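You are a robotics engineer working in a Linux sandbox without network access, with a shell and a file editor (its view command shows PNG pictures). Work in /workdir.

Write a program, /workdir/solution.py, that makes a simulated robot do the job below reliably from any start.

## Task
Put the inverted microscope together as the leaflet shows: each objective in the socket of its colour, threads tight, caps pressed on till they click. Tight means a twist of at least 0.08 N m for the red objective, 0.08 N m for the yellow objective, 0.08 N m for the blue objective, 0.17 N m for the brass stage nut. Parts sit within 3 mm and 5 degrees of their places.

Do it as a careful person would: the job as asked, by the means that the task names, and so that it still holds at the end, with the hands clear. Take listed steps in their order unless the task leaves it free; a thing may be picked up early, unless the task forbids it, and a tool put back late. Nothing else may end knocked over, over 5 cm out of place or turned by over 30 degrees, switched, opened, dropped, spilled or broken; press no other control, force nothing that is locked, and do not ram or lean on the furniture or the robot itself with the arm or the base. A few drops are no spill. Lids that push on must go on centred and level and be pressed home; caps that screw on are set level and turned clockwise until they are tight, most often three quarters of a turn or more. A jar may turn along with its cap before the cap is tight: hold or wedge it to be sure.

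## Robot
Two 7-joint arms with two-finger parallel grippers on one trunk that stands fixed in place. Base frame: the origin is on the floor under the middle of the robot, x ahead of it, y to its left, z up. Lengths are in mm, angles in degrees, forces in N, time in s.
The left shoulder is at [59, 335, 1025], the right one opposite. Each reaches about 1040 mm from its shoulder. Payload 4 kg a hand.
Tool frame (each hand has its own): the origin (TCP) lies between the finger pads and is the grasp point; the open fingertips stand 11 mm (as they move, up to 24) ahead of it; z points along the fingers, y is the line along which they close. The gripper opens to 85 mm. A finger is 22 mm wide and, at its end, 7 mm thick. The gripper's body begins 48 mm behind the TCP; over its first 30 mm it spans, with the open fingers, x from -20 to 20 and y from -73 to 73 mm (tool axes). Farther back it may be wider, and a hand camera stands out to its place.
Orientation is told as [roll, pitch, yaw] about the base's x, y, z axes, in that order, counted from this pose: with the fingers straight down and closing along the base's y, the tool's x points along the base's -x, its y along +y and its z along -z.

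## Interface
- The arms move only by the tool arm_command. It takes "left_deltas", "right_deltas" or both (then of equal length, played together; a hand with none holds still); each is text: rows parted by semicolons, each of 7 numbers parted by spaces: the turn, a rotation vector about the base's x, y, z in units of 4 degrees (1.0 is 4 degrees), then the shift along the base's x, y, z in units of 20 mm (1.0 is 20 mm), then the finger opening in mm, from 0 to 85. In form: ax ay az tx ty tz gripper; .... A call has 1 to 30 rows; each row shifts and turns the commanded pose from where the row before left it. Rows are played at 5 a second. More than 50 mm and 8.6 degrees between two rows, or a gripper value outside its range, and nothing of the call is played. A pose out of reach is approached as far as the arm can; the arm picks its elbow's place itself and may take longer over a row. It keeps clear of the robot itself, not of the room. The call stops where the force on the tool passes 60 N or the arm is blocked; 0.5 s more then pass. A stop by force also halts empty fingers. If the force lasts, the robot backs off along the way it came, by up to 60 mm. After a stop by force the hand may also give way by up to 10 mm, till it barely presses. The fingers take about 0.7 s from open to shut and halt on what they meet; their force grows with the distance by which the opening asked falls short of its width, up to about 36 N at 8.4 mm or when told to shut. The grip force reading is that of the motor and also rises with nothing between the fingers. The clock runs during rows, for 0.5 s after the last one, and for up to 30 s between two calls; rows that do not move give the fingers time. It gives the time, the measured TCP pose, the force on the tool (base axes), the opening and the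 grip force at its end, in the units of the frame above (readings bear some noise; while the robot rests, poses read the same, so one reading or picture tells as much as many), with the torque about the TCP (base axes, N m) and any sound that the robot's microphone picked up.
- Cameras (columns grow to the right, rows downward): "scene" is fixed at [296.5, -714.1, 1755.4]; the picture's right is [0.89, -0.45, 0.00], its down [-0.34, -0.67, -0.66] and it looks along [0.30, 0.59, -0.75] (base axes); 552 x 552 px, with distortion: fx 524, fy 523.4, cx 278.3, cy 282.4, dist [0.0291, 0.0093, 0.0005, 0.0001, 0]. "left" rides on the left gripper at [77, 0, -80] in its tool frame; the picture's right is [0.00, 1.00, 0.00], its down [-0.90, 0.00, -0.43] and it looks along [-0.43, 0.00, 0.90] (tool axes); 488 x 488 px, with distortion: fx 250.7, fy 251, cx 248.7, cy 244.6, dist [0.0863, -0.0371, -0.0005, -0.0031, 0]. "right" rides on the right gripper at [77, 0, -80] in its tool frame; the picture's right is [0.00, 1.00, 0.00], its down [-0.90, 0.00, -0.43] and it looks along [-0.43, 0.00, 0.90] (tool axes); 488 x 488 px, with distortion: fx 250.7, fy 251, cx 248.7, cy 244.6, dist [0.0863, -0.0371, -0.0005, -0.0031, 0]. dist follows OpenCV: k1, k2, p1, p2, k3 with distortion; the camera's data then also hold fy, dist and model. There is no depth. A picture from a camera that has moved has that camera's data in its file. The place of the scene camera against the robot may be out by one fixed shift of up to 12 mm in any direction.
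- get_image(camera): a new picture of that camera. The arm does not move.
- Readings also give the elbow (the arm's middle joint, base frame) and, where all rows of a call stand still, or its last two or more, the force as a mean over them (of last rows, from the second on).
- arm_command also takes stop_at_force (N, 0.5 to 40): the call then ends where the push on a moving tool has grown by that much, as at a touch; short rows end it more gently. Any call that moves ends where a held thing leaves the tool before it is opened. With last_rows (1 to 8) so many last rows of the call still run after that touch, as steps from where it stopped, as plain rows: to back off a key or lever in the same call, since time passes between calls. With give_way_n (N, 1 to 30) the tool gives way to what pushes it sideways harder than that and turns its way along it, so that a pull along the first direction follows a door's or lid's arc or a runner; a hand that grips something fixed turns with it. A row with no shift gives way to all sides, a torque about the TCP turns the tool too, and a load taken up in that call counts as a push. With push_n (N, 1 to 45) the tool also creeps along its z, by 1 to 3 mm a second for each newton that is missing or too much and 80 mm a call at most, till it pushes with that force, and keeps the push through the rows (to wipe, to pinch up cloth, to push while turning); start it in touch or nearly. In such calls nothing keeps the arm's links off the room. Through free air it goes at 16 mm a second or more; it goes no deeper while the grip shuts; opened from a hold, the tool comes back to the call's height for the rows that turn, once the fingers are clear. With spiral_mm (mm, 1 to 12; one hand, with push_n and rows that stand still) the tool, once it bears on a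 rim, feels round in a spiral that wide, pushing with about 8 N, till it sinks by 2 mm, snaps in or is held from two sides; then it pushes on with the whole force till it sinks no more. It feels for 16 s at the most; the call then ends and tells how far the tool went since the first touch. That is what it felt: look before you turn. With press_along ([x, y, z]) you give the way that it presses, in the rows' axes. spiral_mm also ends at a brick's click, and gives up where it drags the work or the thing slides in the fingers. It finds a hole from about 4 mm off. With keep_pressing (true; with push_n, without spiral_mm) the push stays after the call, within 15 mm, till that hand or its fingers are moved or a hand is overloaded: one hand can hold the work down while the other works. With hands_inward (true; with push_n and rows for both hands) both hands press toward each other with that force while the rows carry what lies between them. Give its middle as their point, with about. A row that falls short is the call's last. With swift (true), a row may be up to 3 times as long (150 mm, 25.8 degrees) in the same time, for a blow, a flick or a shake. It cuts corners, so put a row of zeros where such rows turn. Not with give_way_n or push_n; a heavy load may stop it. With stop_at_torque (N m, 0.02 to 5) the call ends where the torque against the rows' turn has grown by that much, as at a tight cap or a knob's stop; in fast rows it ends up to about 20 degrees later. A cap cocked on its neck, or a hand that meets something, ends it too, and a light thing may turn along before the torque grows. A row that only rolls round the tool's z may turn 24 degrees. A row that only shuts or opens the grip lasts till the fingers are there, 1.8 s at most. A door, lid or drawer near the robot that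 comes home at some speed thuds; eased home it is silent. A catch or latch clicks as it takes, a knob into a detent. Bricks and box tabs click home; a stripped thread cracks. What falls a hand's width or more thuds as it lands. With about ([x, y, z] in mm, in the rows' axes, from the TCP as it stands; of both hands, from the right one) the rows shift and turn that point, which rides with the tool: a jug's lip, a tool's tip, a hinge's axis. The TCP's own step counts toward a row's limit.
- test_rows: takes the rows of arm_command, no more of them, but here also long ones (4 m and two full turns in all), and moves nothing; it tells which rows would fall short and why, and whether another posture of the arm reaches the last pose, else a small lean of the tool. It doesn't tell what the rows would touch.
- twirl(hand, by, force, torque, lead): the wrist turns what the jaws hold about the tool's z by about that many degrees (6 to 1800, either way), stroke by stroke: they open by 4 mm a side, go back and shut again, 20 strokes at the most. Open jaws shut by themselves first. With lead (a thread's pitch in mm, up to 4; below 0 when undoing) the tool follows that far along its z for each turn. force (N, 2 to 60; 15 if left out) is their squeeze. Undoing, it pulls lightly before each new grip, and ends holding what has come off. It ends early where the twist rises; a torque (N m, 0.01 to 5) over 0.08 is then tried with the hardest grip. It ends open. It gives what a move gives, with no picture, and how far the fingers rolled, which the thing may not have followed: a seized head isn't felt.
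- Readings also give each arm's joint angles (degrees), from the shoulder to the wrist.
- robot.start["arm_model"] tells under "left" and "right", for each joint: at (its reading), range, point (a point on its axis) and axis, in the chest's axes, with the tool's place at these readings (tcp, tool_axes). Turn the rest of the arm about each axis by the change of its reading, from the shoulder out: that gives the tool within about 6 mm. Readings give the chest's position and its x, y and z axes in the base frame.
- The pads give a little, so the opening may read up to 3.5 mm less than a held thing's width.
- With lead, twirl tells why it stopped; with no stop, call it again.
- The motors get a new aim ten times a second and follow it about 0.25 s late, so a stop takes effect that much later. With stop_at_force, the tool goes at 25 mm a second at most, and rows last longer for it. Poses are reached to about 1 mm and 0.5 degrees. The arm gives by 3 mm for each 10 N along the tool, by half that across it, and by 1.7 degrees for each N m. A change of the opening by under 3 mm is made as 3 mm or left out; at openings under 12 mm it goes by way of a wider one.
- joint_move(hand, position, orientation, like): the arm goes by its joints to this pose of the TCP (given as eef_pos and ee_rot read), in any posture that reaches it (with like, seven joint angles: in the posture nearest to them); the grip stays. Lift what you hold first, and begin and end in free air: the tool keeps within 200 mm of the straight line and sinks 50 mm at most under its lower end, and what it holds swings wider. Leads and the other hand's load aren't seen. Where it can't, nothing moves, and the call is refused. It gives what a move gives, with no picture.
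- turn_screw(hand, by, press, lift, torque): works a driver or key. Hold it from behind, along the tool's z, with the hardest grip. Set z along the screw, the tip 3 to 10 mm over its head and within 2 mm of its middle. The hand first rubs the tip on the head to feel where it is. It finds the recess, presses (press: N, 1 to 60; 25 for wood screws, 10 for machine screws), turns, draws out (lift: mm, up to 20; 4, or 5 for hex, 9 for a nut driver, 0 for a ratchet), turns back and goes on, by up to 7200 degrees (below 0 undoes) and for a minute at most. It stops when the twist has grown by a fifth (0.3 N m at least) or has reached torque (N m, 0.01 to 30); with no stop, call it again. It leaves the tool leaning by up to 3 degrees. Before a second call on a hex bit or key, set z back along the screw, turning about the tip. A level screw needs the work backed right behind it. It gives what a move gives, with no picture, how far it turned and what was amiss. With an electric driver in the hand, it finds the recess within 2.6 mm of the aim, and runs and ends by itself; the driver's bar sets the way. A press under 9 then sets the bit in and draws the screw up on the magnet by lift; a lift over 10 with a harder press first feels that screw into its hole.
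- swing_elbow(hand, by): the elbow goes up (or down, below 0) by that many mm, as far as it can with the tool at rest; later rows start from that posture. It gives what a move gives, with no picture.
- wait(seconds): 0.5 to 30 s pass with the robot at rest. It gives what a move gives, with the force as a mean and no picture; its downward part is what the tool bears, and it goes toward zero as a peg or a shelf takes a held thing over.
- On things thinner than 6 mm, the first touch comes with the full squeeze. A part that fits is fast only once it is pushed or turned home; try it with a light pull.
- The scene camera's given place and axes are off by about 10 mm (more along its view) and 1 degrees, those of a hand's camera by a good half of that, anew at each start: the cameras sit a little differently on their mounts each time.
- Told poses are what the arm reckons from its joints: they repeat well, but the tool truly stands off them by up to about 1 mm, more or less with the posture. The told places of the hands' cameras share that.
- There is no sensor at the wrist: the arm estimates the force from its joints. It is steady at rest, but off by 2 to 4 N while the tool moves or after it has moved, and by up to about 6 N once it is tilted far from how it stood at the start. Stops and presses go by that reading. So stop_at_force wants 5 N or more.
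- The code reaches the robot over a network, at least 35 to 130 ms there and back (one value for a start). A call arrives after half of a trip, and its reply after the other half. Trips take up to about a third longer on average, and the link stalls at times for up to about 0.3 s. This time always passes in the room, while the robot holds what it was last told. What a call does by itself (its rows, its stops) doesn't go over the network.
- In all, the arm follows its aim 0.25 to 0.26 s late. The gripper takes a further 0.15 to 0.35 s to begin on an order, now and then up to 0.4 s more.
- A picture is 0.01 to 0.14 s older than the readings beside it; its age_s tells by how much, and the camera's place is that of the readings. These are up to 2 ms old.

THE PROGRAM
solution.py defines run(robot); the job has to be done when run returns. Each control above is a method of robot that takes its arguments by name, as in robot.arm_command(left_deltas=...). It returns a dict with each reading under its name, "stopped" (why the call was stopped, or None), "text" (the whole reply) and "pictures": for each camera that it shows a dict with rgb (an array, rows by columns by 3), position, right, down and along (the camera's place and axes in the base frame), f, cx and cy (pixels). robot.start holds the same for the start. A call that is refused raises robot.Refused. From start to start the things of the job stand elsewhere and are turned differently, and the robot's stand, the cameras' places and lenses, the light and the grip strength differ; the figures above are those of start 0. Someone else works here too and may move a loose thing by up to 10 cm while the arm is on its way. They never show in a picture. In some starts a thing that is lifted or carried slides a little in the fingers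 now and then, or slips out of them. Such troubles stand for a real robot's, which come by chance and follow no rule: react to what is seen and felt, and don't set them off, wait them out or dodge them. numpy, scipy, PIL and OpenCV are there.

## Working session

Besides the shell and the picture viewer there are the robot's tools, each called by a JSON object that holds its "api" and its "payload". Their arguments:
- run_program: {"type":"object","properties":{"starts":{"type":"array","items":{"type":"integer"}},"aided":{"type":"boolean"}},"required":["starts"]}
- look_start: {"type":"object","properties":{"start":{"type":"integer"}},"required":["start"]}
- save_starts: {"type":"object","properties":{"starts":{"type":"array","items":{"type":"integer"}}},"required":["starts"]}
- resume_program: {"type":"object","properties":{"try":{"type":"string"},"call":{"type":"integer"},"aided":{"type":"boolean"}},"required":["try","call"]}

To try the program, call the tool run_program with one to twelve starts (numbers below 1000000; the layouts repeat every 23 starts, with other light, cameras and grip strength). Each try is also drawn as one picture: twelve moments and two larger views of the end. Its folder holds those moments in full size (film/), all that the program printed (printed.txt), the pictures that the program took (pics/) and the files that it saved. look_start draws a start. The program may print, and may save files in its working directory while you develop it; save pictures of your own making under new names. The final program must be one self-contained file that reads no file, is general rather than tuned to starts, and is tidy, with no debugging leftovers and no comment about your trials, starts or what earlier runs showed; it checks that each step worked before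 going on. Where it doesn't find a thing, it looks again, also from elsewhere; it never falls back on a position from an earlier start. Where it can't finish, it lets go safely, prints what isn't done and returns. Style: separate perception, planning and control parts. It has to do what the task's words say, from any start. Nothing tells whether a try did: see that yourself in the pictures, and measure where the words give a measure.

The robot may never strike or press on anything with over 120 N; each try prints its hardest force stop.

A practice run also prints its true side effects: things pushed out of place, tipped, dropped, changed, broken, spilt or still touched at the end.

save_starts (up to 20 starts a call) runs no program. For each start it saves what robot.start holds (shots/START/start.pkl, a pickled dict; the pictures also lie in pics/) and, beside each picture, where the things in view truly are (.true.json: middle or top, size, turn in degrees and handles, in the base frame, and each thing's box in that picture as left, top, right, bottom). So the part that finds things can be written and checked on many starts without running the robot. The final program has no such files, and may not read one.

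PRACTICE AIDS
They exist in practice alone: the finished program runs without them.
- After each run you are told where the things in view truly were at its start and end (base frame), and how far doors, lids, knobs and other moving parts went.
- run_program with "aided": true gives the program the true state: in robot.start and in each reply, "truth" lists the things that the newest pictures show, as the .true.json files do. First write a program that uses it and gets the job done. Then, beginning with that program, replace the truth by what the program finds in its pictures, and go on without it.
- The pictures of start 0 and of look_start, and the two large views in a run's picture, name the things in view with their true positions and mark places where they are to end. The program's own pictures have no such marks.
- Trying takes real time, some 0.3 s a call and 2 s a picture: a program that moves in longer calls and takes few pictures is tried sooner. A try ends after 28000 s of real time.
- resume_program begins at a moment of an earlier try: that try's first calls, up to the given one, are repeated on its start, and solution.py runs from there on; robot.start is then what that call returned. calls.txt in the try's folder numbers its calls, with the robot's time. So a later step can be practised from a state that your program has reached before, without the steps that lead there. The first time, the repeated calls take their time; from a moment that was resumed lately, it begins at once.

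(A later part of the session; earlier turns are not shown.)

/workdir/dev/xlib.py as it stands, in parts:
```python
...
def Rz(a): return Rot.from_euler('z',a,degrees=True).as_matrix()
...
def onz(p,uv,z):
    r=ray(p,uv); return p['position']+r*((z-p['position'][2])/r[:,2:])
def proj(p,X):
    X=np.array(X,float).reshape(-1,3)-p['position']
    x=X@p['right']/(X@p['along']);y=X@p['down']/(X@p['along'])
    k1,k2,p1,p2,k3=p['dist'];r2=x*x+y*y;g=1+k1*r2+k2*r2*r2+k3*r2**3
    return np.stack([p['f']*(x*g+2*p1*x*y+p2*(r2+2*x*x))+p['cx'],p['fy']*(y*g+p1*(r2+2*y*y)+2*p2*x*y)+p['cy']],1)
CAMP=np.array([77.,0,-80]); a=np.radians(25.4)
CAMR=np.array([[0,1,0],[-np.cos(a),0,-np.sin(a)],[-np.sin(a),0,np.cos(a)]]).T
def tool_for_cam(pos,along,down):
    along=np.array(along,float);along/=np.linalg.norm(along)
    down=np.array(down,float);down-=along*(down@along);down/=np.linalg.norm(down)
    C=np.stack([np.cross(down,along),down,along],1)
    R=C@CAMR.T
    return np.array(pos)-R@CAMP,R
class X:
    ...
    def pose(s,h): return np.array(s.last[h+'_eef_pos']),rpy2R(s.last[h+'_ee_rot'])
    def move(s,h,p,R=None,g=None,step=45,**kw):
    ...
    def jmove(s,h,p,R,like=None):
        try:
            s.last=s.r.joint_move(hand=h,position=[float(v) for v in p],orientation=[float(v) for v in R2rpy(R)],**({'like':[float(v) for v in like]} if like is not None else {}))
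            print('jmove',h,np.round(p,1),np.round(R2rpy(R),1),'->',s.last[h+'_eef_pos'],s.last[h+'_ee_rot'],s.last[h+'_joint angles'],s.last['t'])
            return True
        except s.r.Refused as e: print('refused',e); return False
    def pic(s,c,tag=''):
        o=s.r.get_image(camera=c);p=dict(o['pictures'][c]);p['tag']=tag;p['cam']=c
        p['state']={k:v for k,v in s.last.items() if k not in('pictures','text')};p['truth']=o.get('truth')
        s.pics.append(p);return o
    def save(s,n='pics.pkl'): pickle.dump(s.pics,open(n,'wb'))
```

View /workdir/v/a.png

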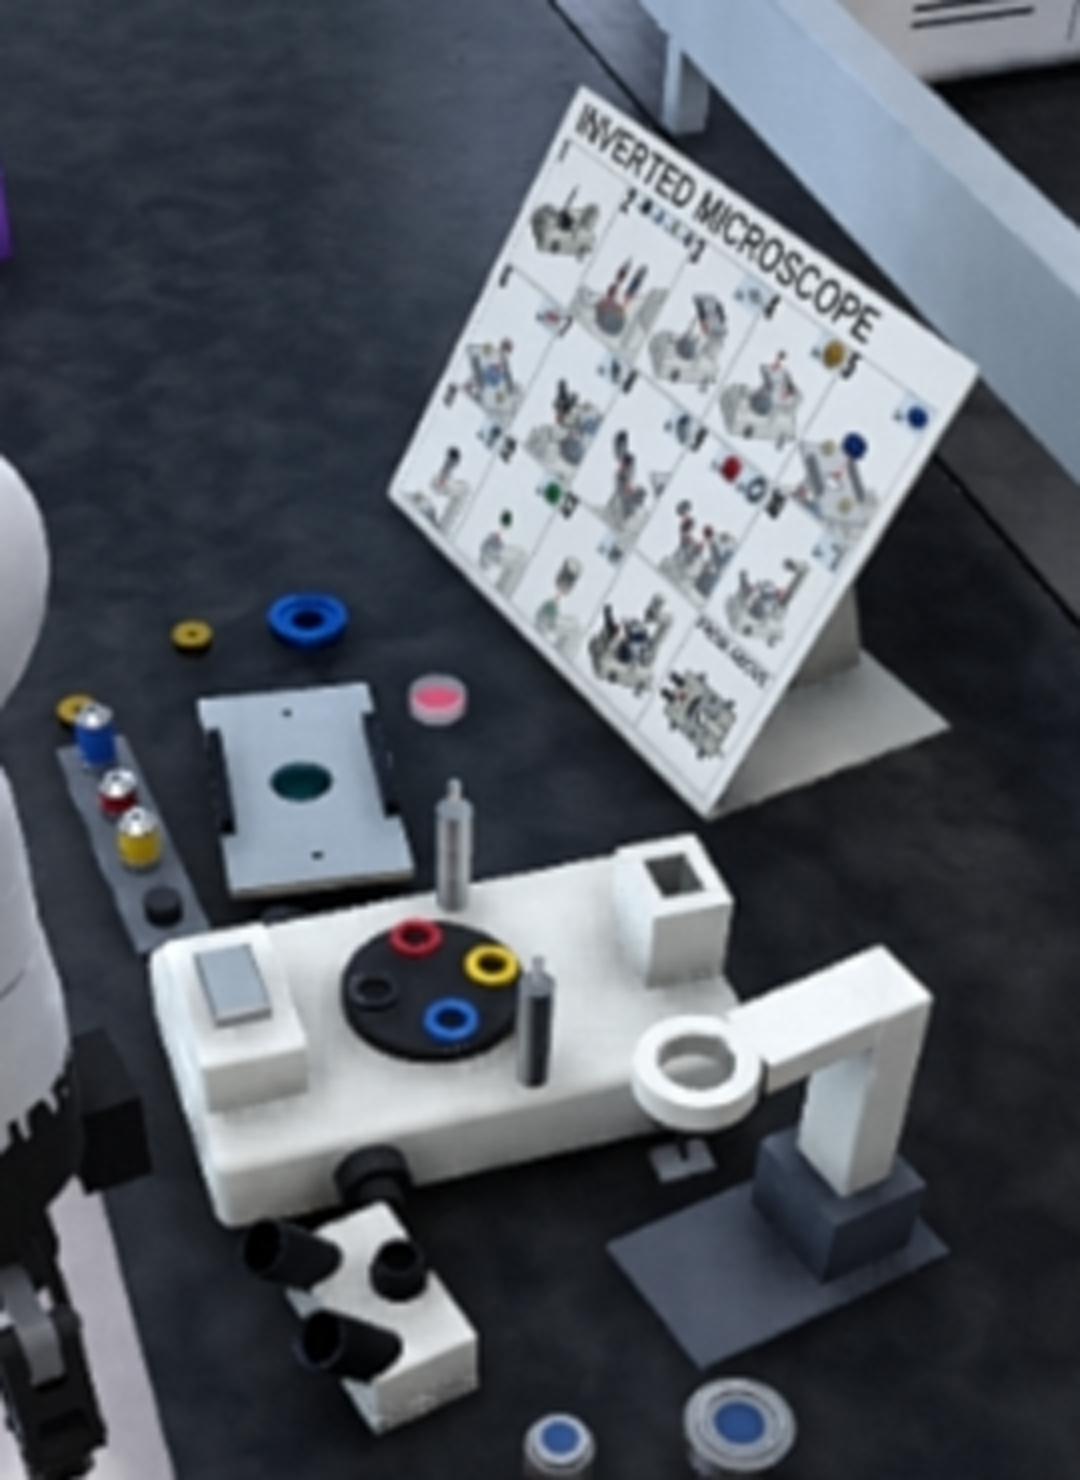

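```bash
cd /workdir; python3 -c "
import sys;sys.path.insert(0,'dev')
from xlib import *
p=pickle.load(open('shots/0/start.pkl','rb'))['pictures']['scene']
print(onz(p,[[267,123],[347.5,204.5]],900))
for z in (1080,1100,1120,1140):print(z,onz(p,[[315,22],[415,92]],z))
"
```

```text
[[900.90594208 546.3406393  900.        ]
 [915.72572354 117.97402625 900.        ]]
1080 [[1152.08797415  718.3642691  1080.        ]
 [1169.37079649  238.14465364 1080.        ]]
1100 [[1126.75223313  675.94602009 1100.        ]
 [1143.52327513  209.94670713 1100.        ]]
1120 [[1101.41649211  633.52777108 1120.        ]
 [1117.67575376  181.74876062 1120.        ]]
1140 [[1076.08075109  591.10952207 1140.        ]
 [1091.8282324   153.55081411 1140.        ]]
```

```bash
cd /workdir; cat > dev/e1.py <<'EOF'
def run(robot):
    x=X(robot)
    BL=np.array([901,546,900.]);BR=np.array([916,118,900.]);TL=np.array([1057,553,1155.])
    u=BR-BL;v=TL-BL;n=np.cross(u,v);n/=np.linalg.norm(n)
    if n[0]>0:n=-n
    c=BL+u/2+v/2
    p,R=tool_for_cam(c+n*280,-n,[0,1,0])
    x.jmove('left',p,R); o=x.pic('left','all'); print(o['text'],o.keys())
    for j,b in enumerate([.73,.45,.17]):
        A=[.12,.31,.5,.69,.88]
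        for a in (A if j%2==0 else A[::-1]):
            p,R=tool_for_cam(BL+u*a+v*b+n*140+np.array([0,25,0]),-n,[0,1,0])
            x.move('left',p,R); x.pic('left','%d'%(j*5+A.index(a)+1))
    print(x.last['text'],x.last.keys(),x.last['pictures'].keys())
    p,R=tool_for_cam(c+n*280,-n,[0,1,0]);x.move('left',p,R)
    x.save()
EOF
cat dev/xlib.py dev/e1.py > solution.py
```

```text
(no output)
```

{"api": "run_program", "payload": {"starts": [0], "aided": true}}

```text
start 0: the program ran to its end; ended at 41 s after 33 calls; force stops 0; side effects: none; picture: runs/003_start0/film.png
truly, at the start (base frame, mm): stage plate middle [681.0, 239.0, 925.0], turned -106.0 degrees; blue dish ring middle [758.0, 406.0, 908.0], turned -99.0 degrees; pink culture dish middle [802.0, 294.0, 906.0], turned -91.0 degrees; binocular head middle [535.0, -158.0, 941.0], turned -87.0 degrees; eyepiece middle [586.0, -276.0, 926.0], turned -67.0 degrees; eyepiece middle [591.0, -340.0, 926.0], turned -80.0 degrees; lamp pillar middle [734.0, -197.0, 994.0], turned -87.0 degrees; condenser middle [663.0, -305.0, 928.0], turned -88.0 degrees; green filter middle [500.0, -455.0, 906.0], turned -124.0 degrees; red objective middle [571.0, 271.0, 923.0], turned -95.0 degrees; yellow objective middle [567.0, 222.0, 927.0], turned -95.0 degrees; blue objective middle [576.0, 321.0, 931.0], turned -95.0 degrees; black socket stopper middle [562.0, 172.0, 916.0], turned -95.0 degrees; brass stage nut middle [581.0, 376.0, 908.0], turned -99.0 degrees; brass stage nut middle [679.0, 421.0, 908.0], turned -106.0 degrees; grey eyecup middle [512.0, -371.0, 908.0], turned -91.0 degrees
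truly, at the end (base frame, mm): stage plate middle [681.0, 239.0, 925.0], turned -106.0 degrees; blue dish ring middle [758.0, 406.0, 908.0], turned -99.0 degrees; pink culture dish middle [802.0, 294.0, 906.0], turned -91.0 degrees; binocular head middle [535.0, -158.0, 941.0], turned -87.0 degrees; eyepiece middle [586.0, -276.0, 926.0], turned -67.0 degrees; eyepiece middle [591.0, -340.0, 926.0], turned -80.0 degrees; lamp pillar middle [734.0, -197.0, 994.0], turned -87.0 degrees; condenser middle [663.0, -305.0, 928.0], turned -88.0 degrees; green filter middle [500.0, -455.0, 906.0], turned -124.0 degrees; red objective middle [571.0, 271.0, 923.0], turned -95.0 degrees; yellow objective middle [567.0, 222.0, 927.0], turned -95.0 degrees; blue objective middle [576.0, 321.0, 931.0], turned -95.0 degrees; black socket stopper middle [562.0, 172.0, 916.0], turned -95.0 degrees; brass stage nut middle [581.0, 376.0, 908.0], turned -99.0 degrees; brass stage nut middle [679.0, 421.0, 908.0], turned -106.0 degrees; grey eyecup middle [512.0, -371.0, 908.0], turned -91.0 degrees
 69.5] -> [948.5, 394.2, 1033.7] [-60.6, 12.2, 69.5] [-18.7, 60.4, -7.8, 39.5, -51.0, 42.9, 148.0] 29.7
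move left [ 945.4  475.7 1033.4] [-60.7  12.1  69.5] -> [945.4, 474.6, 1032.6] [-60.6, 12.3, 69.3] [-24.2, 66.4, -7.1, 26.2, -49.0, 53.2, 145.5] 30.8
move left [ 942.5  557.  1033.4] [-60.7  12.1  69.5] -> [942.2, 536.8, 1033.4] [-61.1, 11.8, 69.8] [-27.5, 76.6, -5.0, 3.0, -46.9, 64.7, 138.0] 32.5
move left [898.8 555.  962. ] [-60.7  12.1  69.5] -> [898.1, 554.5, 964.0] [-60.7, 12.0, 69.6] [-34.2, 67.4, -13.8, 37.7, -51.3, 50.6, 161.4] 34.1
move left [901.7 473.7 962. ] [-60.7  12.1  69.5] -> [901.5, 474.1, 960.2] [-60.7, 12.1, 69.5] [-30.0, 62.0, -15.7, 51.6, -56.2, 40.0, 167.0] 35.2
move left [904.5 392.4 962. ] [-60.7  12.1  69.5] -> [905.0, 393.6, 962.3] [-60.7, 12.1, 69.6] [-25.6, 58.6, -19.7, 60.0, -58.4, 30.1, 169.1] 36.2
move left [907.4 311.1 962. ] [-60.7  12.1  69.5] -> [907.7, 309.9, 961.5] [-60.6, 12.3, 69.3] [-22.1, 58.1, -27.5, 64.6, -54.1, 19.3, 166.3] 37.3
move left [910.2 229.7 962. ] [-60.7  12.1  69.5] -> [909.4, 230.2, 962.8] [-60.8, 11.9, 69.4] [-17.5, 58.7, -33.9, 66.6, -42.2, 9.0, 155.3] 39.1
t: 39.1
left_eef_pos: [909.4, 230.2, 962.8]
left_ee_rot: [-60.8, 11.9, 69.4]
left_ft_force: [0.1, 1.2, 1.8]
left_wrist_torque: [-0.03, 0.21, 0.04]
left_gripper_width: 85.2
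left_finger_force: 0.0
left_joint angles: [-17.5, 58.7, -33.9, 66.6, -42.2, 9.0, 155.3]
left_elbow: [399.1, 443.9, 1247.1]
right_eef_pos: [355.4, -292.5, 1183.0]
right_ee_rot: [0.1, -0.1, -0.1]
right_ft_force: [-0.2, 0.3, -0.1]
right_wrist_torque: [0.06, 0.09, -0.08]
right_gripper_width: 85.2
right_finger_force: 0.1
right_joint angles: [108.5, -24.5, 65.6, 84.7, 23.0, 104.6, 141.1]
right_elbow: [122.0, -488.0, 1410.0]
left joints allow a turn about the tool's z of: [110.0, -350.0]
chest position: [0.1, 0.1, 1024.7]
chest axes: [[1.0, 0.0, 0.0], [0.0, 1.0, 0.0], [0.0, 0.0, 1.0]] dict_keys(['stopped', 'text', 't', 'left_eef_pos', 'left_ee_rot', 'left_ft_force', 'left_wrist_torque', 'left_gripper_width', 'left_finger_force', 'left_joint angles', 'left_elbow', 'right_eef_pos', 'right_ee_rot', 'right_ft_force', 'right_wrist_torque', 'right_gripper_width', 'right_finger_force', 'right_joint angles', 'right_elbow', "left joints allow a turn about the tool's z of", 'chest position', 'chest axes', 'truth', 'pictures']) dict_keys([])
move left [ 836.7  365.5 1119.3] [-60.7  12.1  69.5] -> [837.1, 366.8, 1119.2] [-60.7, 12.3, 69.5] [-31.1, 41.0, -28.4, 68.1, -40.3, 32.1, 147.0] 40.8
```

```bash
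cd /workdir; ls -la runs/003_start0 runs/003_start0/film; head -30 runs/003_start0/printed.txt | cut -c1-200; python3 -c "
import sys;sys.path.insert(0,'dev')
from xlib import *
import glob
P=pickle.load(open(glob.glob('runs/003_start0/**/pics.pkl',recursive=True)[0],'rb'))
D={p['tag']:p for p in P}
cv2.imwrite('v/a.png',cv2.resize(np.rot90(D['all']['rgb'],-1),None,fx=2.5,fy=2.5,interpolation=cv2.INTER_CUBIC)[:,:,::-1])
"
```

```text
runs/003_start0:
total 12288
drwxr-xr-x 4 agent agent     4096 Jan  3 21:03 .
drwxr-xr-x 4 agent agent     4096 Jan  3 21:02 ..
-rw-r--r-- 1 agent agent      684 Jan  1  1970 calls.txt
drwxr-xr-x 2 agent agent     4096 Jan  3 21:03 film
-rw-r--r-- 1 agent agent  1018107 Jan  1  1970 film.png
drwxr-xr-x 2 agent agent     4096 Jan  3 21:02 pics
-rw-r--r-- 1 agent agent 11530260 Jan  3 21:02 pics.pkl
-rw-r--r-- 1 agent agent     3805 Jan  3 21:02 printed.txt
-rw-r--r-- 1 agent agent     3787 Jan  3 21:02 solution.py

runs/003_start0/film:
total 2512
drwxr-xr-x 2 agent agent   4096 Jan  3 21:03 .
drwxr-xr-x 4 agent agent   4096 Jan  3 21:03 ..
-rw-r--r-- 1 agent agent 213133 Jan  1  1970 00_0s.png
-rw-r--r-- 1 agent agent 211361 Jan  1  1970 01_15s.png
-rw-r--r-- 1 agent agent 211361 Jan  1  1970 02_15s.png
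-rw-r--r-- 1 agent agent 212446 Jan  1  1970 03_21s.png
-rw-r--r-- 1 agent agent 212446 Jan  1  1970 04_21s.png
-rw-r--r-- 1 agent agent 211333 Jan  1  1970 05_27s.png
-rw-r--r-- 1 agent agent 211333 Jan  1  1970 06_27s.png
-rw-r--r-- 1 agent agent 212553 Jan  1  1970 07_32s.png
-rw-r--r-- 1 agent agent 212553 Jan  1  1970 08_32s.png
-rw-r--r-- 1 agent agent 212311 Jan  1  1970 09_39s.png
-rw-r--r-- 1 agent agent 212311 Jan  1  1970 10_39s.png
-rw-r--r-- 1 agent agent 214202 Jan  1  1970 11_41s.png
jmove left [ 836.7  365.5 1119.3] [-60.7  12.1  69.5] -> [836.2, 365.8, 1119.5] [-60.9, 12.3, 69.7] [-27.6, 39.5, -21.2, 68.9, -48.7, 33.8, 151.8] 15.2
taken dict_keys(['stopped', 'text', 'taken', 'truth', 'pictures'])
move left [ 986.2  558.9 1104.8] [-60.7  12.1  69.5] -> [936.9, 494.2, 1109.0] [-60.6, 11.9, 69.6] [-24.6, 70.6, -4.4, 2.4, -43.6, 67.5, 130.4] 18.1
move left [ 989.1  477.6 1104.8] [-60.7  12.1  69.5] -> [938.4, 493.3, 1109.1] [-60.8, 11.9, 69.7] [-24.4, 71.1, -4.3, 1.4, -43.5, 67.6, 129.9] 19.3
move left [ 991.9  396.3 1104.8] [-60.7  12.1  69.5] -> [954.6, 459.8, 1106.5] [-61.0, 11.8, 69.7] [-21.3, 71.0, -1.1, 2.1, -45.2, 64.8, 128.3] 21.0
move left [ 994.8  315.  1104.8] [-60.7  12.1  69.5] -> [993.3, 314.8, 1105.0] [-61.0, 11.9, 69.7] [-8.9, 71.0, 3.9, 2.3, -41.9, 57.0, 118.5] 23.1
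move left [ 997.6  233.7 1104.8] [-60.7  12.1  69.5] -> [998.5, 234.3, 1105.4] [-60.6, 12.2, 69.4] [-2.1, 69.5, 9.0, 5.3, -42.5, 52.9, 113.7] 24.9
move left [ 953.9  231.7 1033.4] [-60.7  12.1  69.5] -> [953.7, 231.8, 1032.7] [-60.6, 12.2, 69.5] [-4.7, 56.2, -6.3, 48.6, -50.9, 28.7, 142.5] 26.7
move left [ 951.1  313.  1033.4] [-60.7  12.1  69.5] -> [951.6, 312.4, 1033.6] [-60.6, 12.2, 69.5] [-11.8, 57.4, -7.0, 46.0, -52.4, 35.2, 147.0] 28.5
move left [ 948.2  394.3 1033.4] [-60.7  12.1  69.5] -> [948.5, 394.2, 1033.7] [-60.6, 12.2, 69.5] [-18.7, 60.4, -7.8, 39.5, -51.0, 42.9, 148.0] 29.7
move left [ 945.4  475.7 1033.4] [-60.7  12.1  69.5] -> [945.4, 474.6, 1032.6] [-60.6, 12.3, 69.3] [-24.2, 66.4, -7.1, 26.2, -49.0, 53.2, 145.5] 30.8
move left [ 942.5  557.  1033.4] [-60.7  12.1  69.5] -> [942.2, 536.8, 1033.4] [-61.1, 11.8, 69.8] [-27.5, 76.6, -5.0, 3.0, -46.9, 64.7, 138.0] 32.5
move left [898.8 555.  962. ] [-60.7  12.1  69.5] -> [898.1, 554.5, 964.0] [-60.7, 12.0, 69.6] [-34.2, 67.4, -13.8, 37.7, -51.3, 50.6, 161.4] 34.1
move left [901.7 473.7 962. ] [-60.7  12.1  69.5] -> [901.5, 474.1, 960.2] [-60.7, 12.1, 69.5] [-30.0, 62.0, -15.7, 51.6, -56.2, 40.0, 167.0] 35.2
move left [904.5 392.4 962. ] [-60.7  12.1  69.5] -> [905.0, 393.6, 962.3] [-60.7, 12.1, 69.6] [-25.6, 58.6, -19.7, 60.0, -58.4, 30.1, 169.1] 36.2
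move left [907.4 311.1 962. ] [-60.7  12.1  69.5] -> [907.7, 309.9, 961.5] [-60.6, 12.3, 69.3] [-22.1, 58.1, -27.5, 64.6, -54.1, 19.3, 166.3] 37.3
move left [910.2 229.7 962. ] [-60.7  12.1  69.5] -> [909.4, 230.2, 962.8] [-60.8, 11.9, 69.4] [-17.5, 58.7, -33.9, 66.6, -42.2, 9.0, 155.3] 39.1
t: 39.1
left_eef_pos: [909.4, 230.2, 962.8]
left_ee_rot: [-60.8, 11.9, 69.4]
left_ft_force: [0.1, 1.2, 1.8]
left_wrist_torque: [-0.03, 0.21, 0.04]
left_gripper_width: 85.2
left_finger_force: 0.0
left_joint angles: [-17.5, 58.7, -33.9, 66.6, -42.2, 9.0, 155.3]
left_elbow: [399.1, 443.9, 1247.1]
right_eef_pos: [355.4, -292.5, 1183.0]
right_ee_rot: [0.1, -0.1, -0.1]
right_ft_force: [-0.2, 0.3, -0.1]
right_wrist_torque: [0.06, 0.09, -0.08]
```

View /workdir/v/a.png

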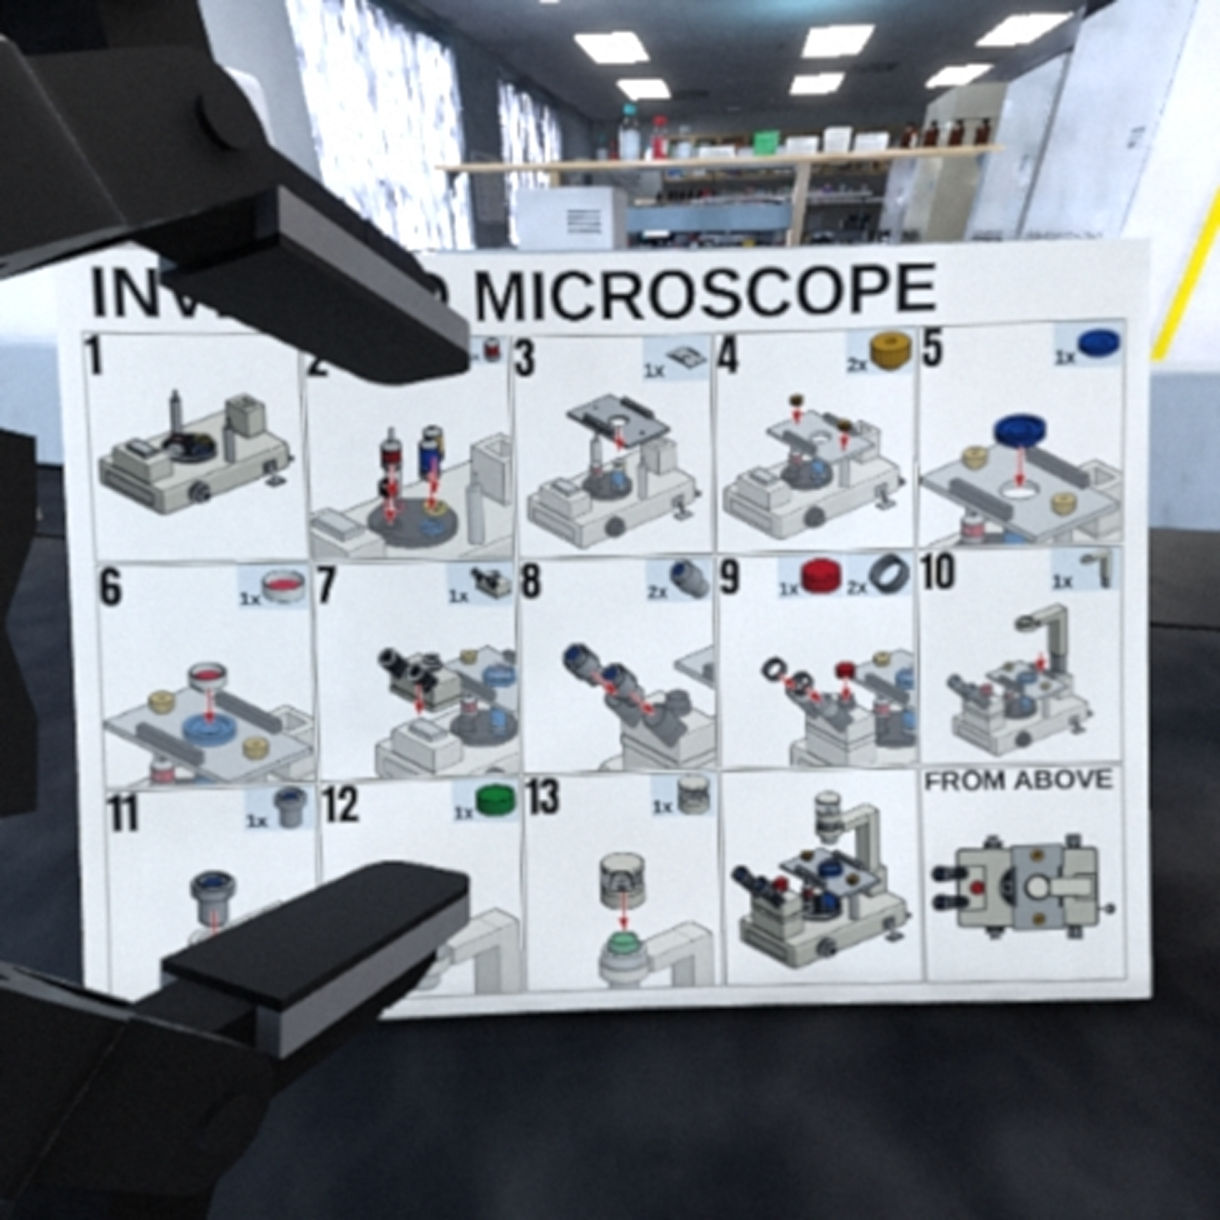

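```bash
cd /workdir; python3 -c "
import sys;sys.path.insert(0,'dev')
from xlib import *
P=pickle.load(open('runs/003_start0/pics.pkl','rb'))
D={p['tag']:p for p in P}
BL=np.array([901,546,900.]);BR=np.array([916,118,900.]);TL=np.array([1057,553,1155.])
u=BR-BL;v=TL-BL
ims=[]
for j,b in enumerate([.73,.45,.17]):
  for i,a in enumerate([.12,.31,.5,.69,.88]):
    p=D[str(j*5+i+1)]
    g=np.linspace(-1,1,520)
    X=BL+u*(a+g[None,:,None]*.125)+v*(b-g[:,None,None]*.18)
    m=proj(p,X).reshape(520,520,2).astype('f')
    ims.append(cv2.remap(p['rgb'],m,None,cv2.INTER_CUBIC))
cv2.imwrite('v/a.png',np.vstack([np.hstack(ims[i:i+3]) for i in (0,3,6)])[:,:,::-1])
cv2.imwrite('v/b.png',np.vstack([np.hstack(ims[i:i+3]) for i in (9,12)])[:,:,::-1])
"
```

```text
(no output)
```

View /workdir/v/a.png

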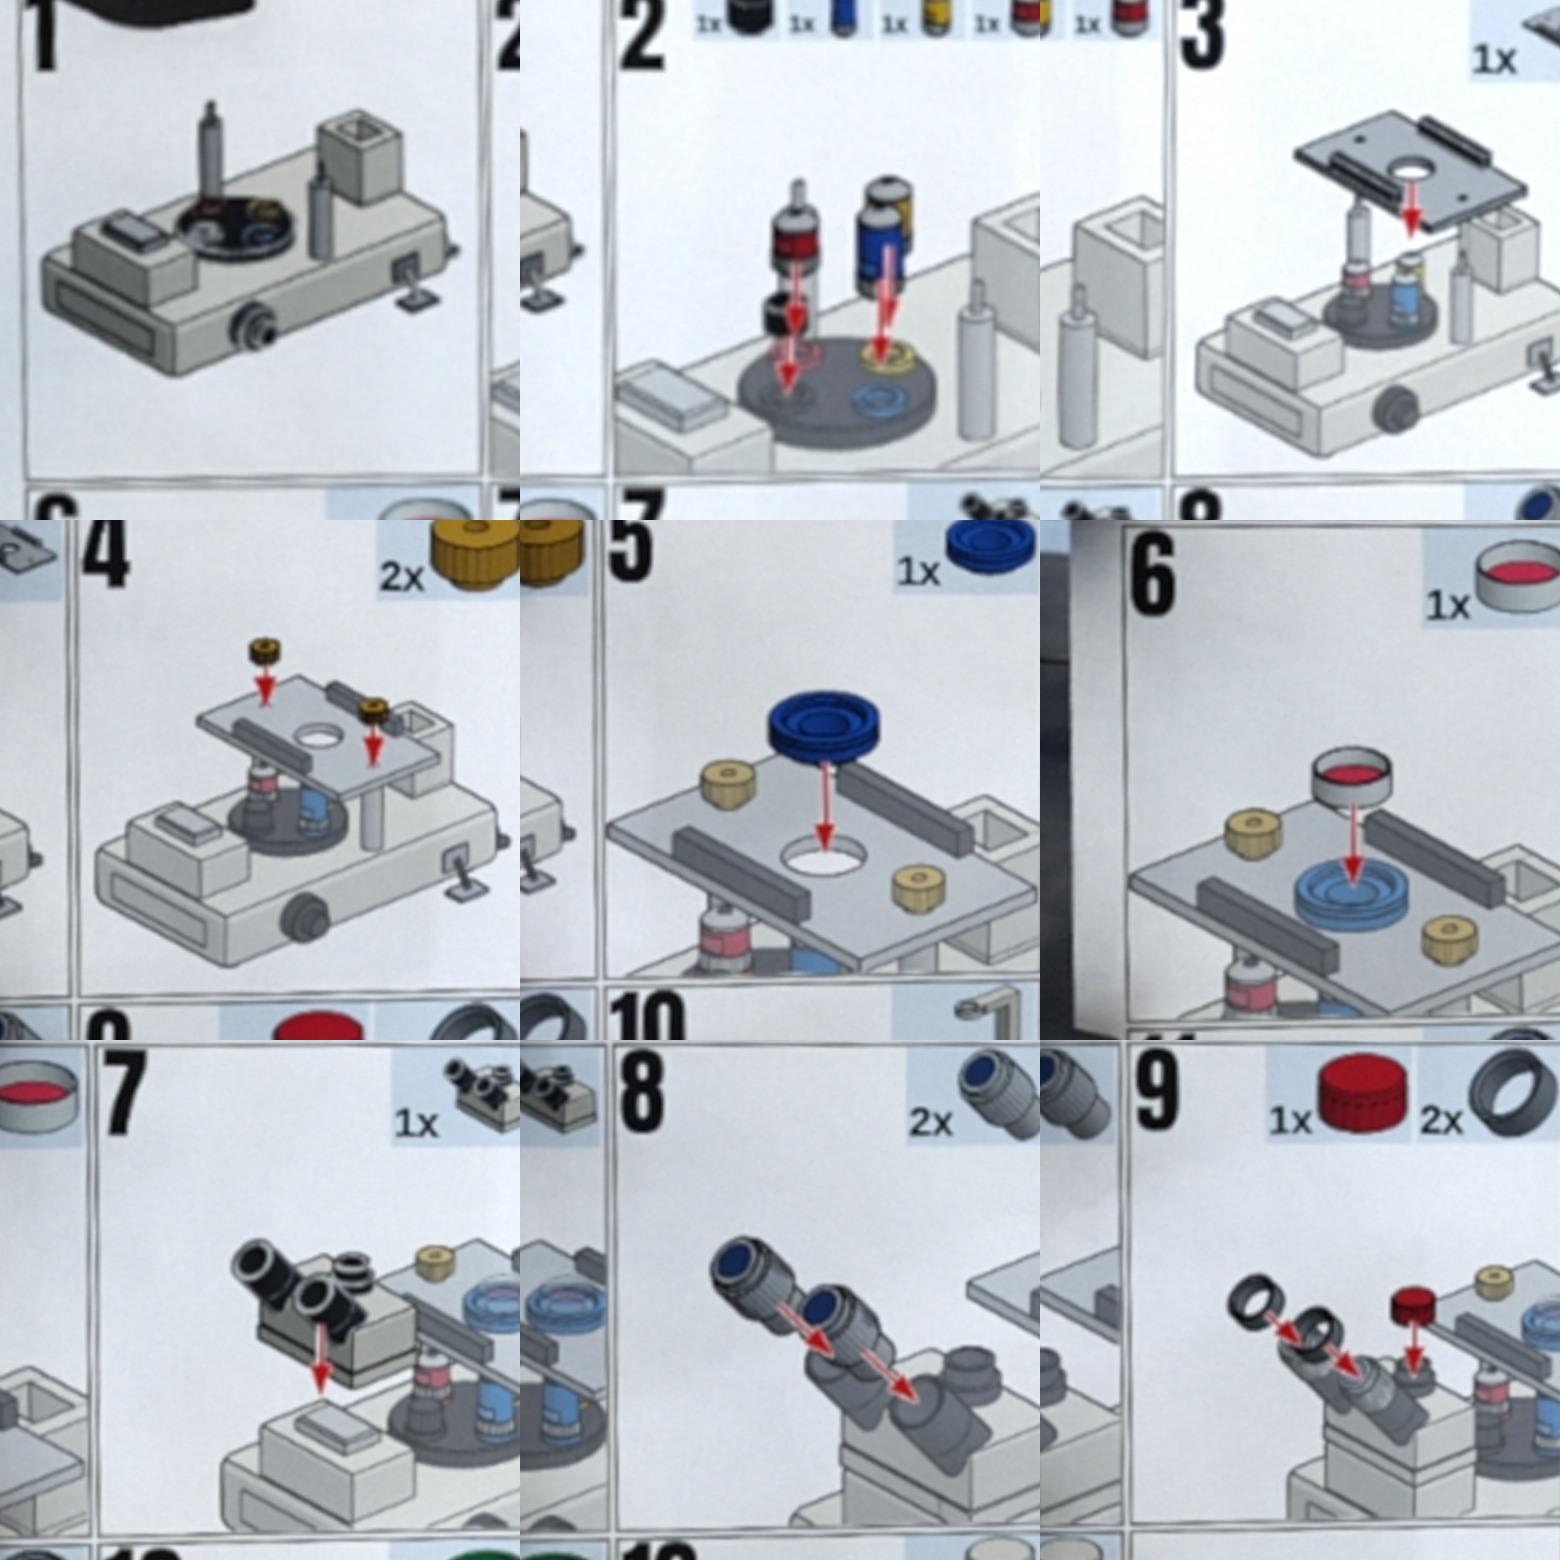

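View /workdir/v/b.png

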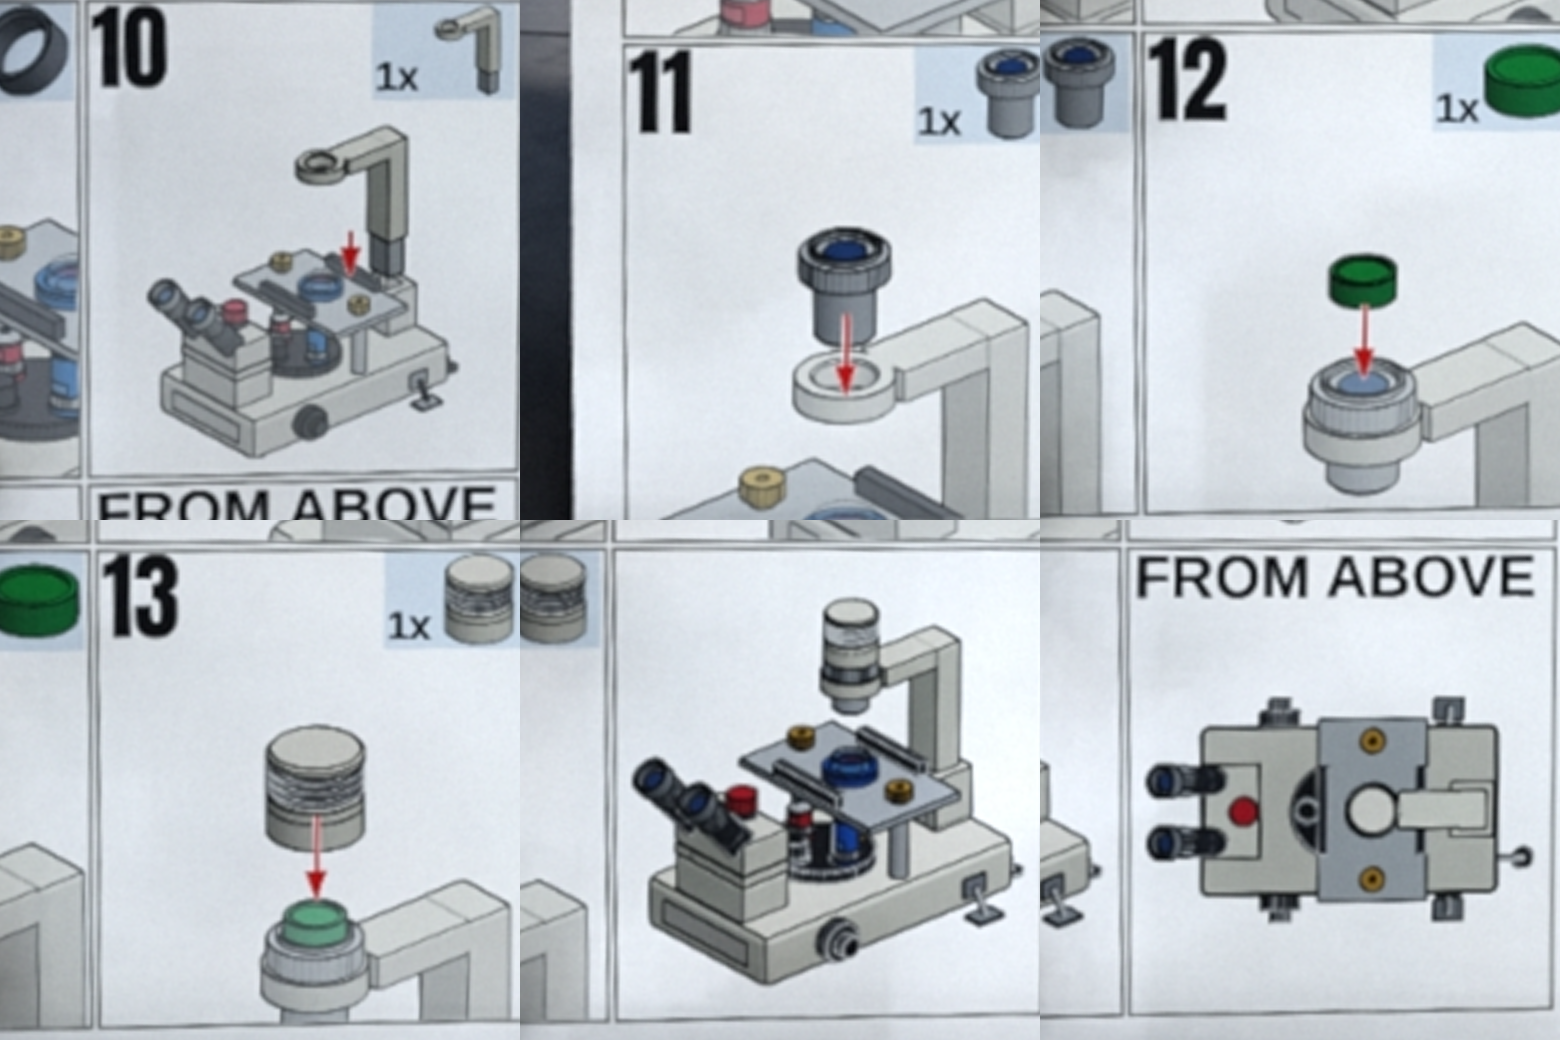

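```bash
cd /workdir
cat >> dev/xlib.py <<'EOF'
SH={'left':np.array([59,335,1025.]),'right':np.array([59,-335,1025.])}
RD=np.diag([1.,-1.,-1.])
def lean(az,t): return Rot.from_rotvec(np.array([np.sin(np.radians(az)),-np.cos(np.radians(az)),0])*t,degrees=True).as_matrix()
def azim(h,p): return np.degrees(np.arctan2(p[1]-SH[h][1],p[0]-SH[h][0]))
def wr(h,p,R): return np.linalg.norm(p-R[:,2]*309.5-SH[h])
def view(h,target,dist,psi,t,daz=0):
    az=azim(h,target);R=lean(az+daz,t)@Rz(az+psi)@RD
    cam=np.array(target)-(R@CAMR)@np.array([0,-.15,1])*dist
    return cam-R@CAMP,R
EOF
cat > dev/e2.py <<'EOF'
def run(robot):
    x=X(robot)
    for h,sg in (('left',1),('right',-1)):
        x.jmove(h,[450,sg*400,1200],lean(0,20)@RD,like=[0,5,0,70,0,80,0])
    T={'left':[([667,5,965],230),([600,260,920],190),([740,360,910],190)],'right':[([667,5,965],230),([535,-158,950],190),([570,-350,920],190),([734,-197,1050],200)]}
    for h,sg in (('left',1),('right',-1)):
        for k,(tg,d) in enumerate(T[h]):
            V=[(0,25,0),(60,20,0),(130,22,0),(90,30,50),(0,60,0),(-90,30,-50),(-130,22,0),(-60,20,0),(0,12,0)]
            for psi,t,daz in V:
                dd=d
                while True:
                    p,R=view(h,tg,dd,psi,t,daz)
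                    near=np.hypot(p[0]-720,p[1]+197)<170
                    if p[2]>(1135 if near else 1085 if abs(p[1])<190 else 1010): break
                    dd+=5
                if wr(h,p,R)>725 or wr(h,p,R)<290: print('skip',h,k,psi,t,wr(h,p,R));continue
                p0,Ra=x.pose(h)
                x.move(h,[p0[0],p0[1],max(p0[2],1140)]);x.move(h,[p[0],p[1],max(p[2],1140)],R)
                x.move(h,p,R);x.pic(h,f'{h}{k}_{psi}_{t}')
        p0,Ra=x.pose(h);x.move(h,[p0[0]-50,p0[1],1150])
        x.move(h,[450,sg*400,1200],lean(0,20)@RD)
    x.pic('scene')
    for i in range(0,len(x.pics),40): pickle.dump(x.pics[i:i+40],open(f'pics{i//40}.pkl','wb'))
EOF
cat dev/xlib.py dev/e2.py > solution.py
```

```text
(no output)
```

{"api": "run_program", "payload": {"starts": [0], "aided": true}}

```text
start 0: the program ran to its end; ended at 314 s after 239 calls; force stops 0; side effects: none; picture: runs/004_start0/film.png
truly, at the start (base frame, mm): stage plate middle [681.0, 239.0, 925.0], turned -106.0 degrees; blue dish ring middle [758.0, 406.0, 908.0], turned -99.0 degrees; pink culture dish middle [802.0, 294.0, 906.0], turned -91.0 degrees; binocular head middle [535.0, -158.0, 941.0], turned -87.0 degrees; eyepiece middle [586.0, -276.0, 926.0], turned -67.0 degrees; eyepiece middle [591.0, -340.0, 926.0], turned -80.0 degrees; lamp pillar middle [734.0, -197.0, 994.0], turned -87.0 degrees; condenser middle [663.0, -305.0, 928.0], turned -88.0 degrees; green filter middle [500.0, -455.0, 906.0], turned -124.0 degrees; red objective middle [571.0, 271.0, 923.0], turned -95.0 degrees; yellow objective middle [567.0, 222.0, 927.0], turned -95.0 degrees; blue objective middle [576.0, 321.0, 931.0], turned -95.0 degrees; black socket stopper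 middle [562.0, 172.0, 916.0], turned -95.0 degrees; brass stage nut middle [581.0, 376.0, 908.0], turned -99.0 degrees; brass stage nut middle [679.0, 421.0, 908.0], turned -106.0 degrees; grey eyecup middle [512.0, -371.0, 908.0], turned -91.0 degrees
truly, at the end (base frame, mm): stage plate middle [681.0, 239.0, 925.0], turned -106.0 degrees; blue dish ring middle [758.0, 406.0, 908.0], turned -99.0 degrees; pink culture dish middle [802.0, 294.0, 906.0], turned -91.0 degrees; binocular head middle [535.0, -158.0, 941.0], turned -87.0 degrees; eyepiece middle [586.0, -276.0, 926.0], turned -67.0 degrees; eyepiece middle [591.0, -340.0, 926.0], turned -80.0 degrees; lamp pillar middle [734.0, -197.0, 994.0], turned -87.0 degrees; condenser middle [663.0, -305.0, 928.0], turned -88.0 degrees; green filter middle [500.0, -455.0, 906.0], turned -124.0 degrees; red objective middle [571.0, 271.0, 923.0], turned -95.0 degrees; yellow objective middle [567.0, 222.0, 927.0], turned -95.0 degrees; blue objective middle [576.0, 321.0, 931.0], turned -95.0 degrees; brass stage nut middle [581.0, 376.0, 908.0], turned -99.0 degrees; brass stage nut middle [679.0, 421.0, 908.0], turned -106.0 degrees; grey eyecup middle [512.0, -371.0, 908.0], turned -91.0 degrees; grey eyecup middle [448.0, -349.0, 908.0], turned -104.0 degrees
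22.5 -74.4] -> [711.5, -262.7, 1142.0] [20.3, 22.7, -74.2] [-175.0, -45.2, -130.3, 35.8, -65.4, 102.7, 116.4] 291.6
move right [ 711.5 -263.2 1141.3] [ 20.4  22.5 -74.4] -> [712.5, -263.9, 1140.5] [20.3, 22.5, -74.1] [-175.1, -45.4, -130.3, 35.7, -65.4, 102.6, 116.6] 292.3
move right [ 712.5 -263.9 1140.5] [ 20.3  22.5 -74.1] -> [712.4, -263.7, 1140.8] [20.4, 22.5, -74.1] [-175.0, -45.3, -130.3, 35.7, -65.4, 102.6, 116.6] 293.1
move right [ 588.1 -226.8 1140. ] [   0.    60.  -168.4] -> [586.5, -227.2, 1139.3] [-0.2, 59.8, -168.7] [-100.7, -1.4, -106.4, 118.2, -74.3, 5.9, 75.8] 296.1
move right [ 588.1 -226.8 1135.2] [   0.    60.  -168.4] -> [588.5, -226.4, 1135.2] [0.2, 59.8, -168.3] [-103.5, -2.9, -108.1, 118.4, -83.6, 7.3, 84.8] 296.9
move right [ 588.5 -226.4 1140. ] [   0.2   59.8 -168.3] -> [588.6, -226.1, 1140.2] [0.0, 59.9, -168.5] [-101.2, -2.1, -106.4, 117.8, -75.1, 6.7, 76.4] 297.9
move right [ 687.3 -144.9 1141.3] [-20.4  22.5  97.5] -> [687.6, -144.9, 1141.5] [-20.0, 22.8, 97.4] [-133.7, -56.9, -80.3, 35.8, -55.8, 98.3, -75.0] 301.5
move right [ 687.3 -144.9 1141.3] [-20.4  22.5  97.5] -> [687.3, -144.7, 1141.0] [-20.3, 22.2, 97.4] [-133.3, -56.7, -80.4, 37.0, -56.0, 97.6, -74.6] 302.3
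move right [ 687.3 -144.7 1141. ] [-20.3  22.2  97.4] -> [687.5, -144.9, 1141.1] [-20.3, 22.3, 97.4] [-133.3, -56.7, -80.4, 37.0, -56.0, 97.6, -74.6] 303.1
move right [ 700.2 -189.6 1159.7] [-17.2 -13.9  63.7] -> [699.7, -189.6, 1159.6] [-17.3, -13.9, 63.9] [-145.8, -49.3, -88.5, 42.0, -71.1, 100.0, -105.5] 305.8
move right [ 700.2 -189.6 1159.7] [-17.2 -13.9  63.7] -> [699.9, -188.9, 1159.2] [-17.3, -13.9, 63.5] [-145.7, -49.3, -88.4, 42.0, -71.1, 99.9, -106.0] 306.6
move right [ 699.9 -188.9 1159.2] [-17.3 -13.9  63.5] -> [699.9, -189.4, 1158.9] [-17.3, -13.9, 63.5] [-145.6, -49.3, -88.4, 42.2, -71.1, 99.9, -105.8] 307.7
move right [ 684.3 -191.  1153.6] [-17.5   9.8 130. ] -> [684.9, -191.0, 1154.0] [-17.7, 9.9, 130.1] [-144.4, -47.5, -92.5, 44.4, -65.5, 99.3, -35.1] 310.1
move right [ 684.3 -191.  1153.6] [-17.5   9.8 130. ] -> [684.4, -190.9, 1153.8] [-17.3, 9.8, 130.0] [-144.8, -47.6, -92.7, 43.6, -65.5, 99.9, -35.6] 311.0
skip right 3 0 12 727.4687526411027
move right [ 634.4 -190.9 1150. ] [-17.3   9.8 130. ] -> [634.2, -191.1, 1150.1] [-17.5, 9.8, 130.0] [-134.1, -44.6, -87.5, 58.5, -60.9, 96.5, -29.2] 312.0
move right [ 450 -400 1200] [  0.  20. 180.] -> [450.3, -400.0, 1199.3] [0.1, 19.8, -180.0] [-112.7, -15.2, -73.1, 82.6, -26.7, 85.6, 36.5] 314.2
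```

```bash
cd /workdir; grep -v '^move' runs/004_start0/printed.txt | cut -c1-200; cat > dev/util.py <<'EOF'
import sys;sys.path.insert(0,'/workdir/dev')
from xlib import *
import glob
def load(run):
    P=[]
    for f in sorted(glob.glob(f'/workdir/runs/{run}*/pics*.pkl')): P+=pickle.load(open(f,'rb'))
    return P
def sheet(ims,n,name,labels=None):
    ims=[np.ascontiguousarray(i).copy() for i in ims]
    if labels:
        for i,l in zip(ims,labels): cv2.putText(i,str(l),(4,18),0,.6,(255,255,0),2)
    while len(ims)%n: ims.append(np.zeros_like(ims[0]))
    cv2.imwrite('/workdir/v/'+name+'.png',np.vstack([np.hstack(ims[i:i+n]) for i in range(0,len(ims),n)])[:,:,::-1])
EOF
python3 -c "
import sys;sys.path.insert(0,'dev')
from util import *
P=load('004');print([(i,p['tag']) for i,p in enumerate(P)])
I=[i for i,p in enumerate(P) if p['tag'][:5]=='left0' or p['tag'][:6]=='right0'][:12]
sheet([P[i]['rgb'] for i in I],4,'a',[f'{i} '+P[i]['tag'] for i in I])
print({(t['name'],tuple(t['size'])) for p in P for t in p['truth']})
"
```

```text
jmove left [ 450  400 1200] [  0.  20. 180.] -> [449.6, 400.4, 1200.1] [0.0, 20.1, 179.9] [-6.2, -2.8, 7.5, 84.4, -4.4, 78.9, 13.9] 8.3
jmove right [ 450 -400 1200] [  0.  20. 180.] -> [449.6, -400.1, 1199.9] [0.0, 20.3, -179.9] [-5.1, -3.0, 8.5, 84.7, -4.3, 78.5, 13.8] 15.4
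skip left 1 0 60 187.6237247436807
skip left 2 0 60 285.75822158947875
skip right 1 0 60 181.22608335408322
skip right 2 0 60 166.96429807757232
skip right 3 0 12 727.4687526411027
[(0, 'left0_0_25'), (1, 'left0_60_20'), (2, 'left0_130_22'), (3, 'left0_90_30'), (4, 'left0_0_60'), (5, 'left0_-90_30'), (6, 'left0_-130_22'), (7, 'left0_-60_20'), (8, 'left0_0_12'), (9, 'left1_0_25'), (10, 'left1_60_20'), (11, 'left1_130_22'), (12, 'left1_90_30'), (13, 'left1_-90_30'), (14, 'left1_-130_22'), (15, 'left1_-60_20'), (16, 'left1_0_12'), (17, 'left2_0_25'), (18, 'left2_60_20'), (19, 'left2_130_22'), (20, 'left2_90_30'), (21, 'left2_-90_30'), (22, 'left2_-130_22'), (23, 'left2_-60_20'), (24, 'left2_0_12'), (25, 'right0_0_25'), (26, 'right0_60_20'), (27, 'right0_130_22'), (28, 'right0_90_30'), (29, 'right0_0_60'), (30, 'right0_-90_30'), (31, 'right0_-130_22'), (32, 'right0_-60_20'), (33, 'right0_0_12'), (34, 'right1_0_25'), (35, 'right1_60_20'), (36, 'right1_130_22'), (37, 'right1_90_30'), (38, 'right1_-90_30'), (39, 'right1_-130_22'), (40, 'right1_-60_20'), (41, 'right1_0_12'), (42, 'right2_0_25'), (43, 'right2_60_20'), (44, 'right2_130_22'), (45, 'right2_90_30'), (46, 'right2_-90_30'), (47, 'right2_-130_22'), (48, 'right2_-60_20'), (49, 'right2_0_12'), (50, 'right3_0_25'), (51, 'right3_60_20'), (52, 'right3_130_22'), (53, 'right3_90_30'), (54, 'right3_0_60'), (55, 'right3_-90_30'), (56, 'right3_-130_22'), (57, 'right3_-60_20'), (58, '')]
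{('black socket stopper', (23.0, 23.0, 20.0)), ('red objective', (24.0, 24.0, 32.0)), ('brass stage nut', (25.0, 25.0, 16.0)), ('blue dish ring', (52.0, 52.0, 16.0)), ('condenser', (50.0, 50.0, 56.0)), ('blue objective', (24.0, 24.0, 48.0)), ('eyepiece', (31.0, 31.0, 52.0)), ('grey eyecup', (35.0, 35.0, 15.0)), ('lamp pillar', (56.0, 144.0, 179.0)), ('yellow objective', (24.0, 24.0, 41.0)), ('green filter', (32.0, 32.0, 13.0)), ('binocular head', (96.0, 87.0, 81.0)), ('stage plate', (184.0, 110.0, 22.0)), ('pink culture dish', (36.0, 36.0, 13.0))}
```

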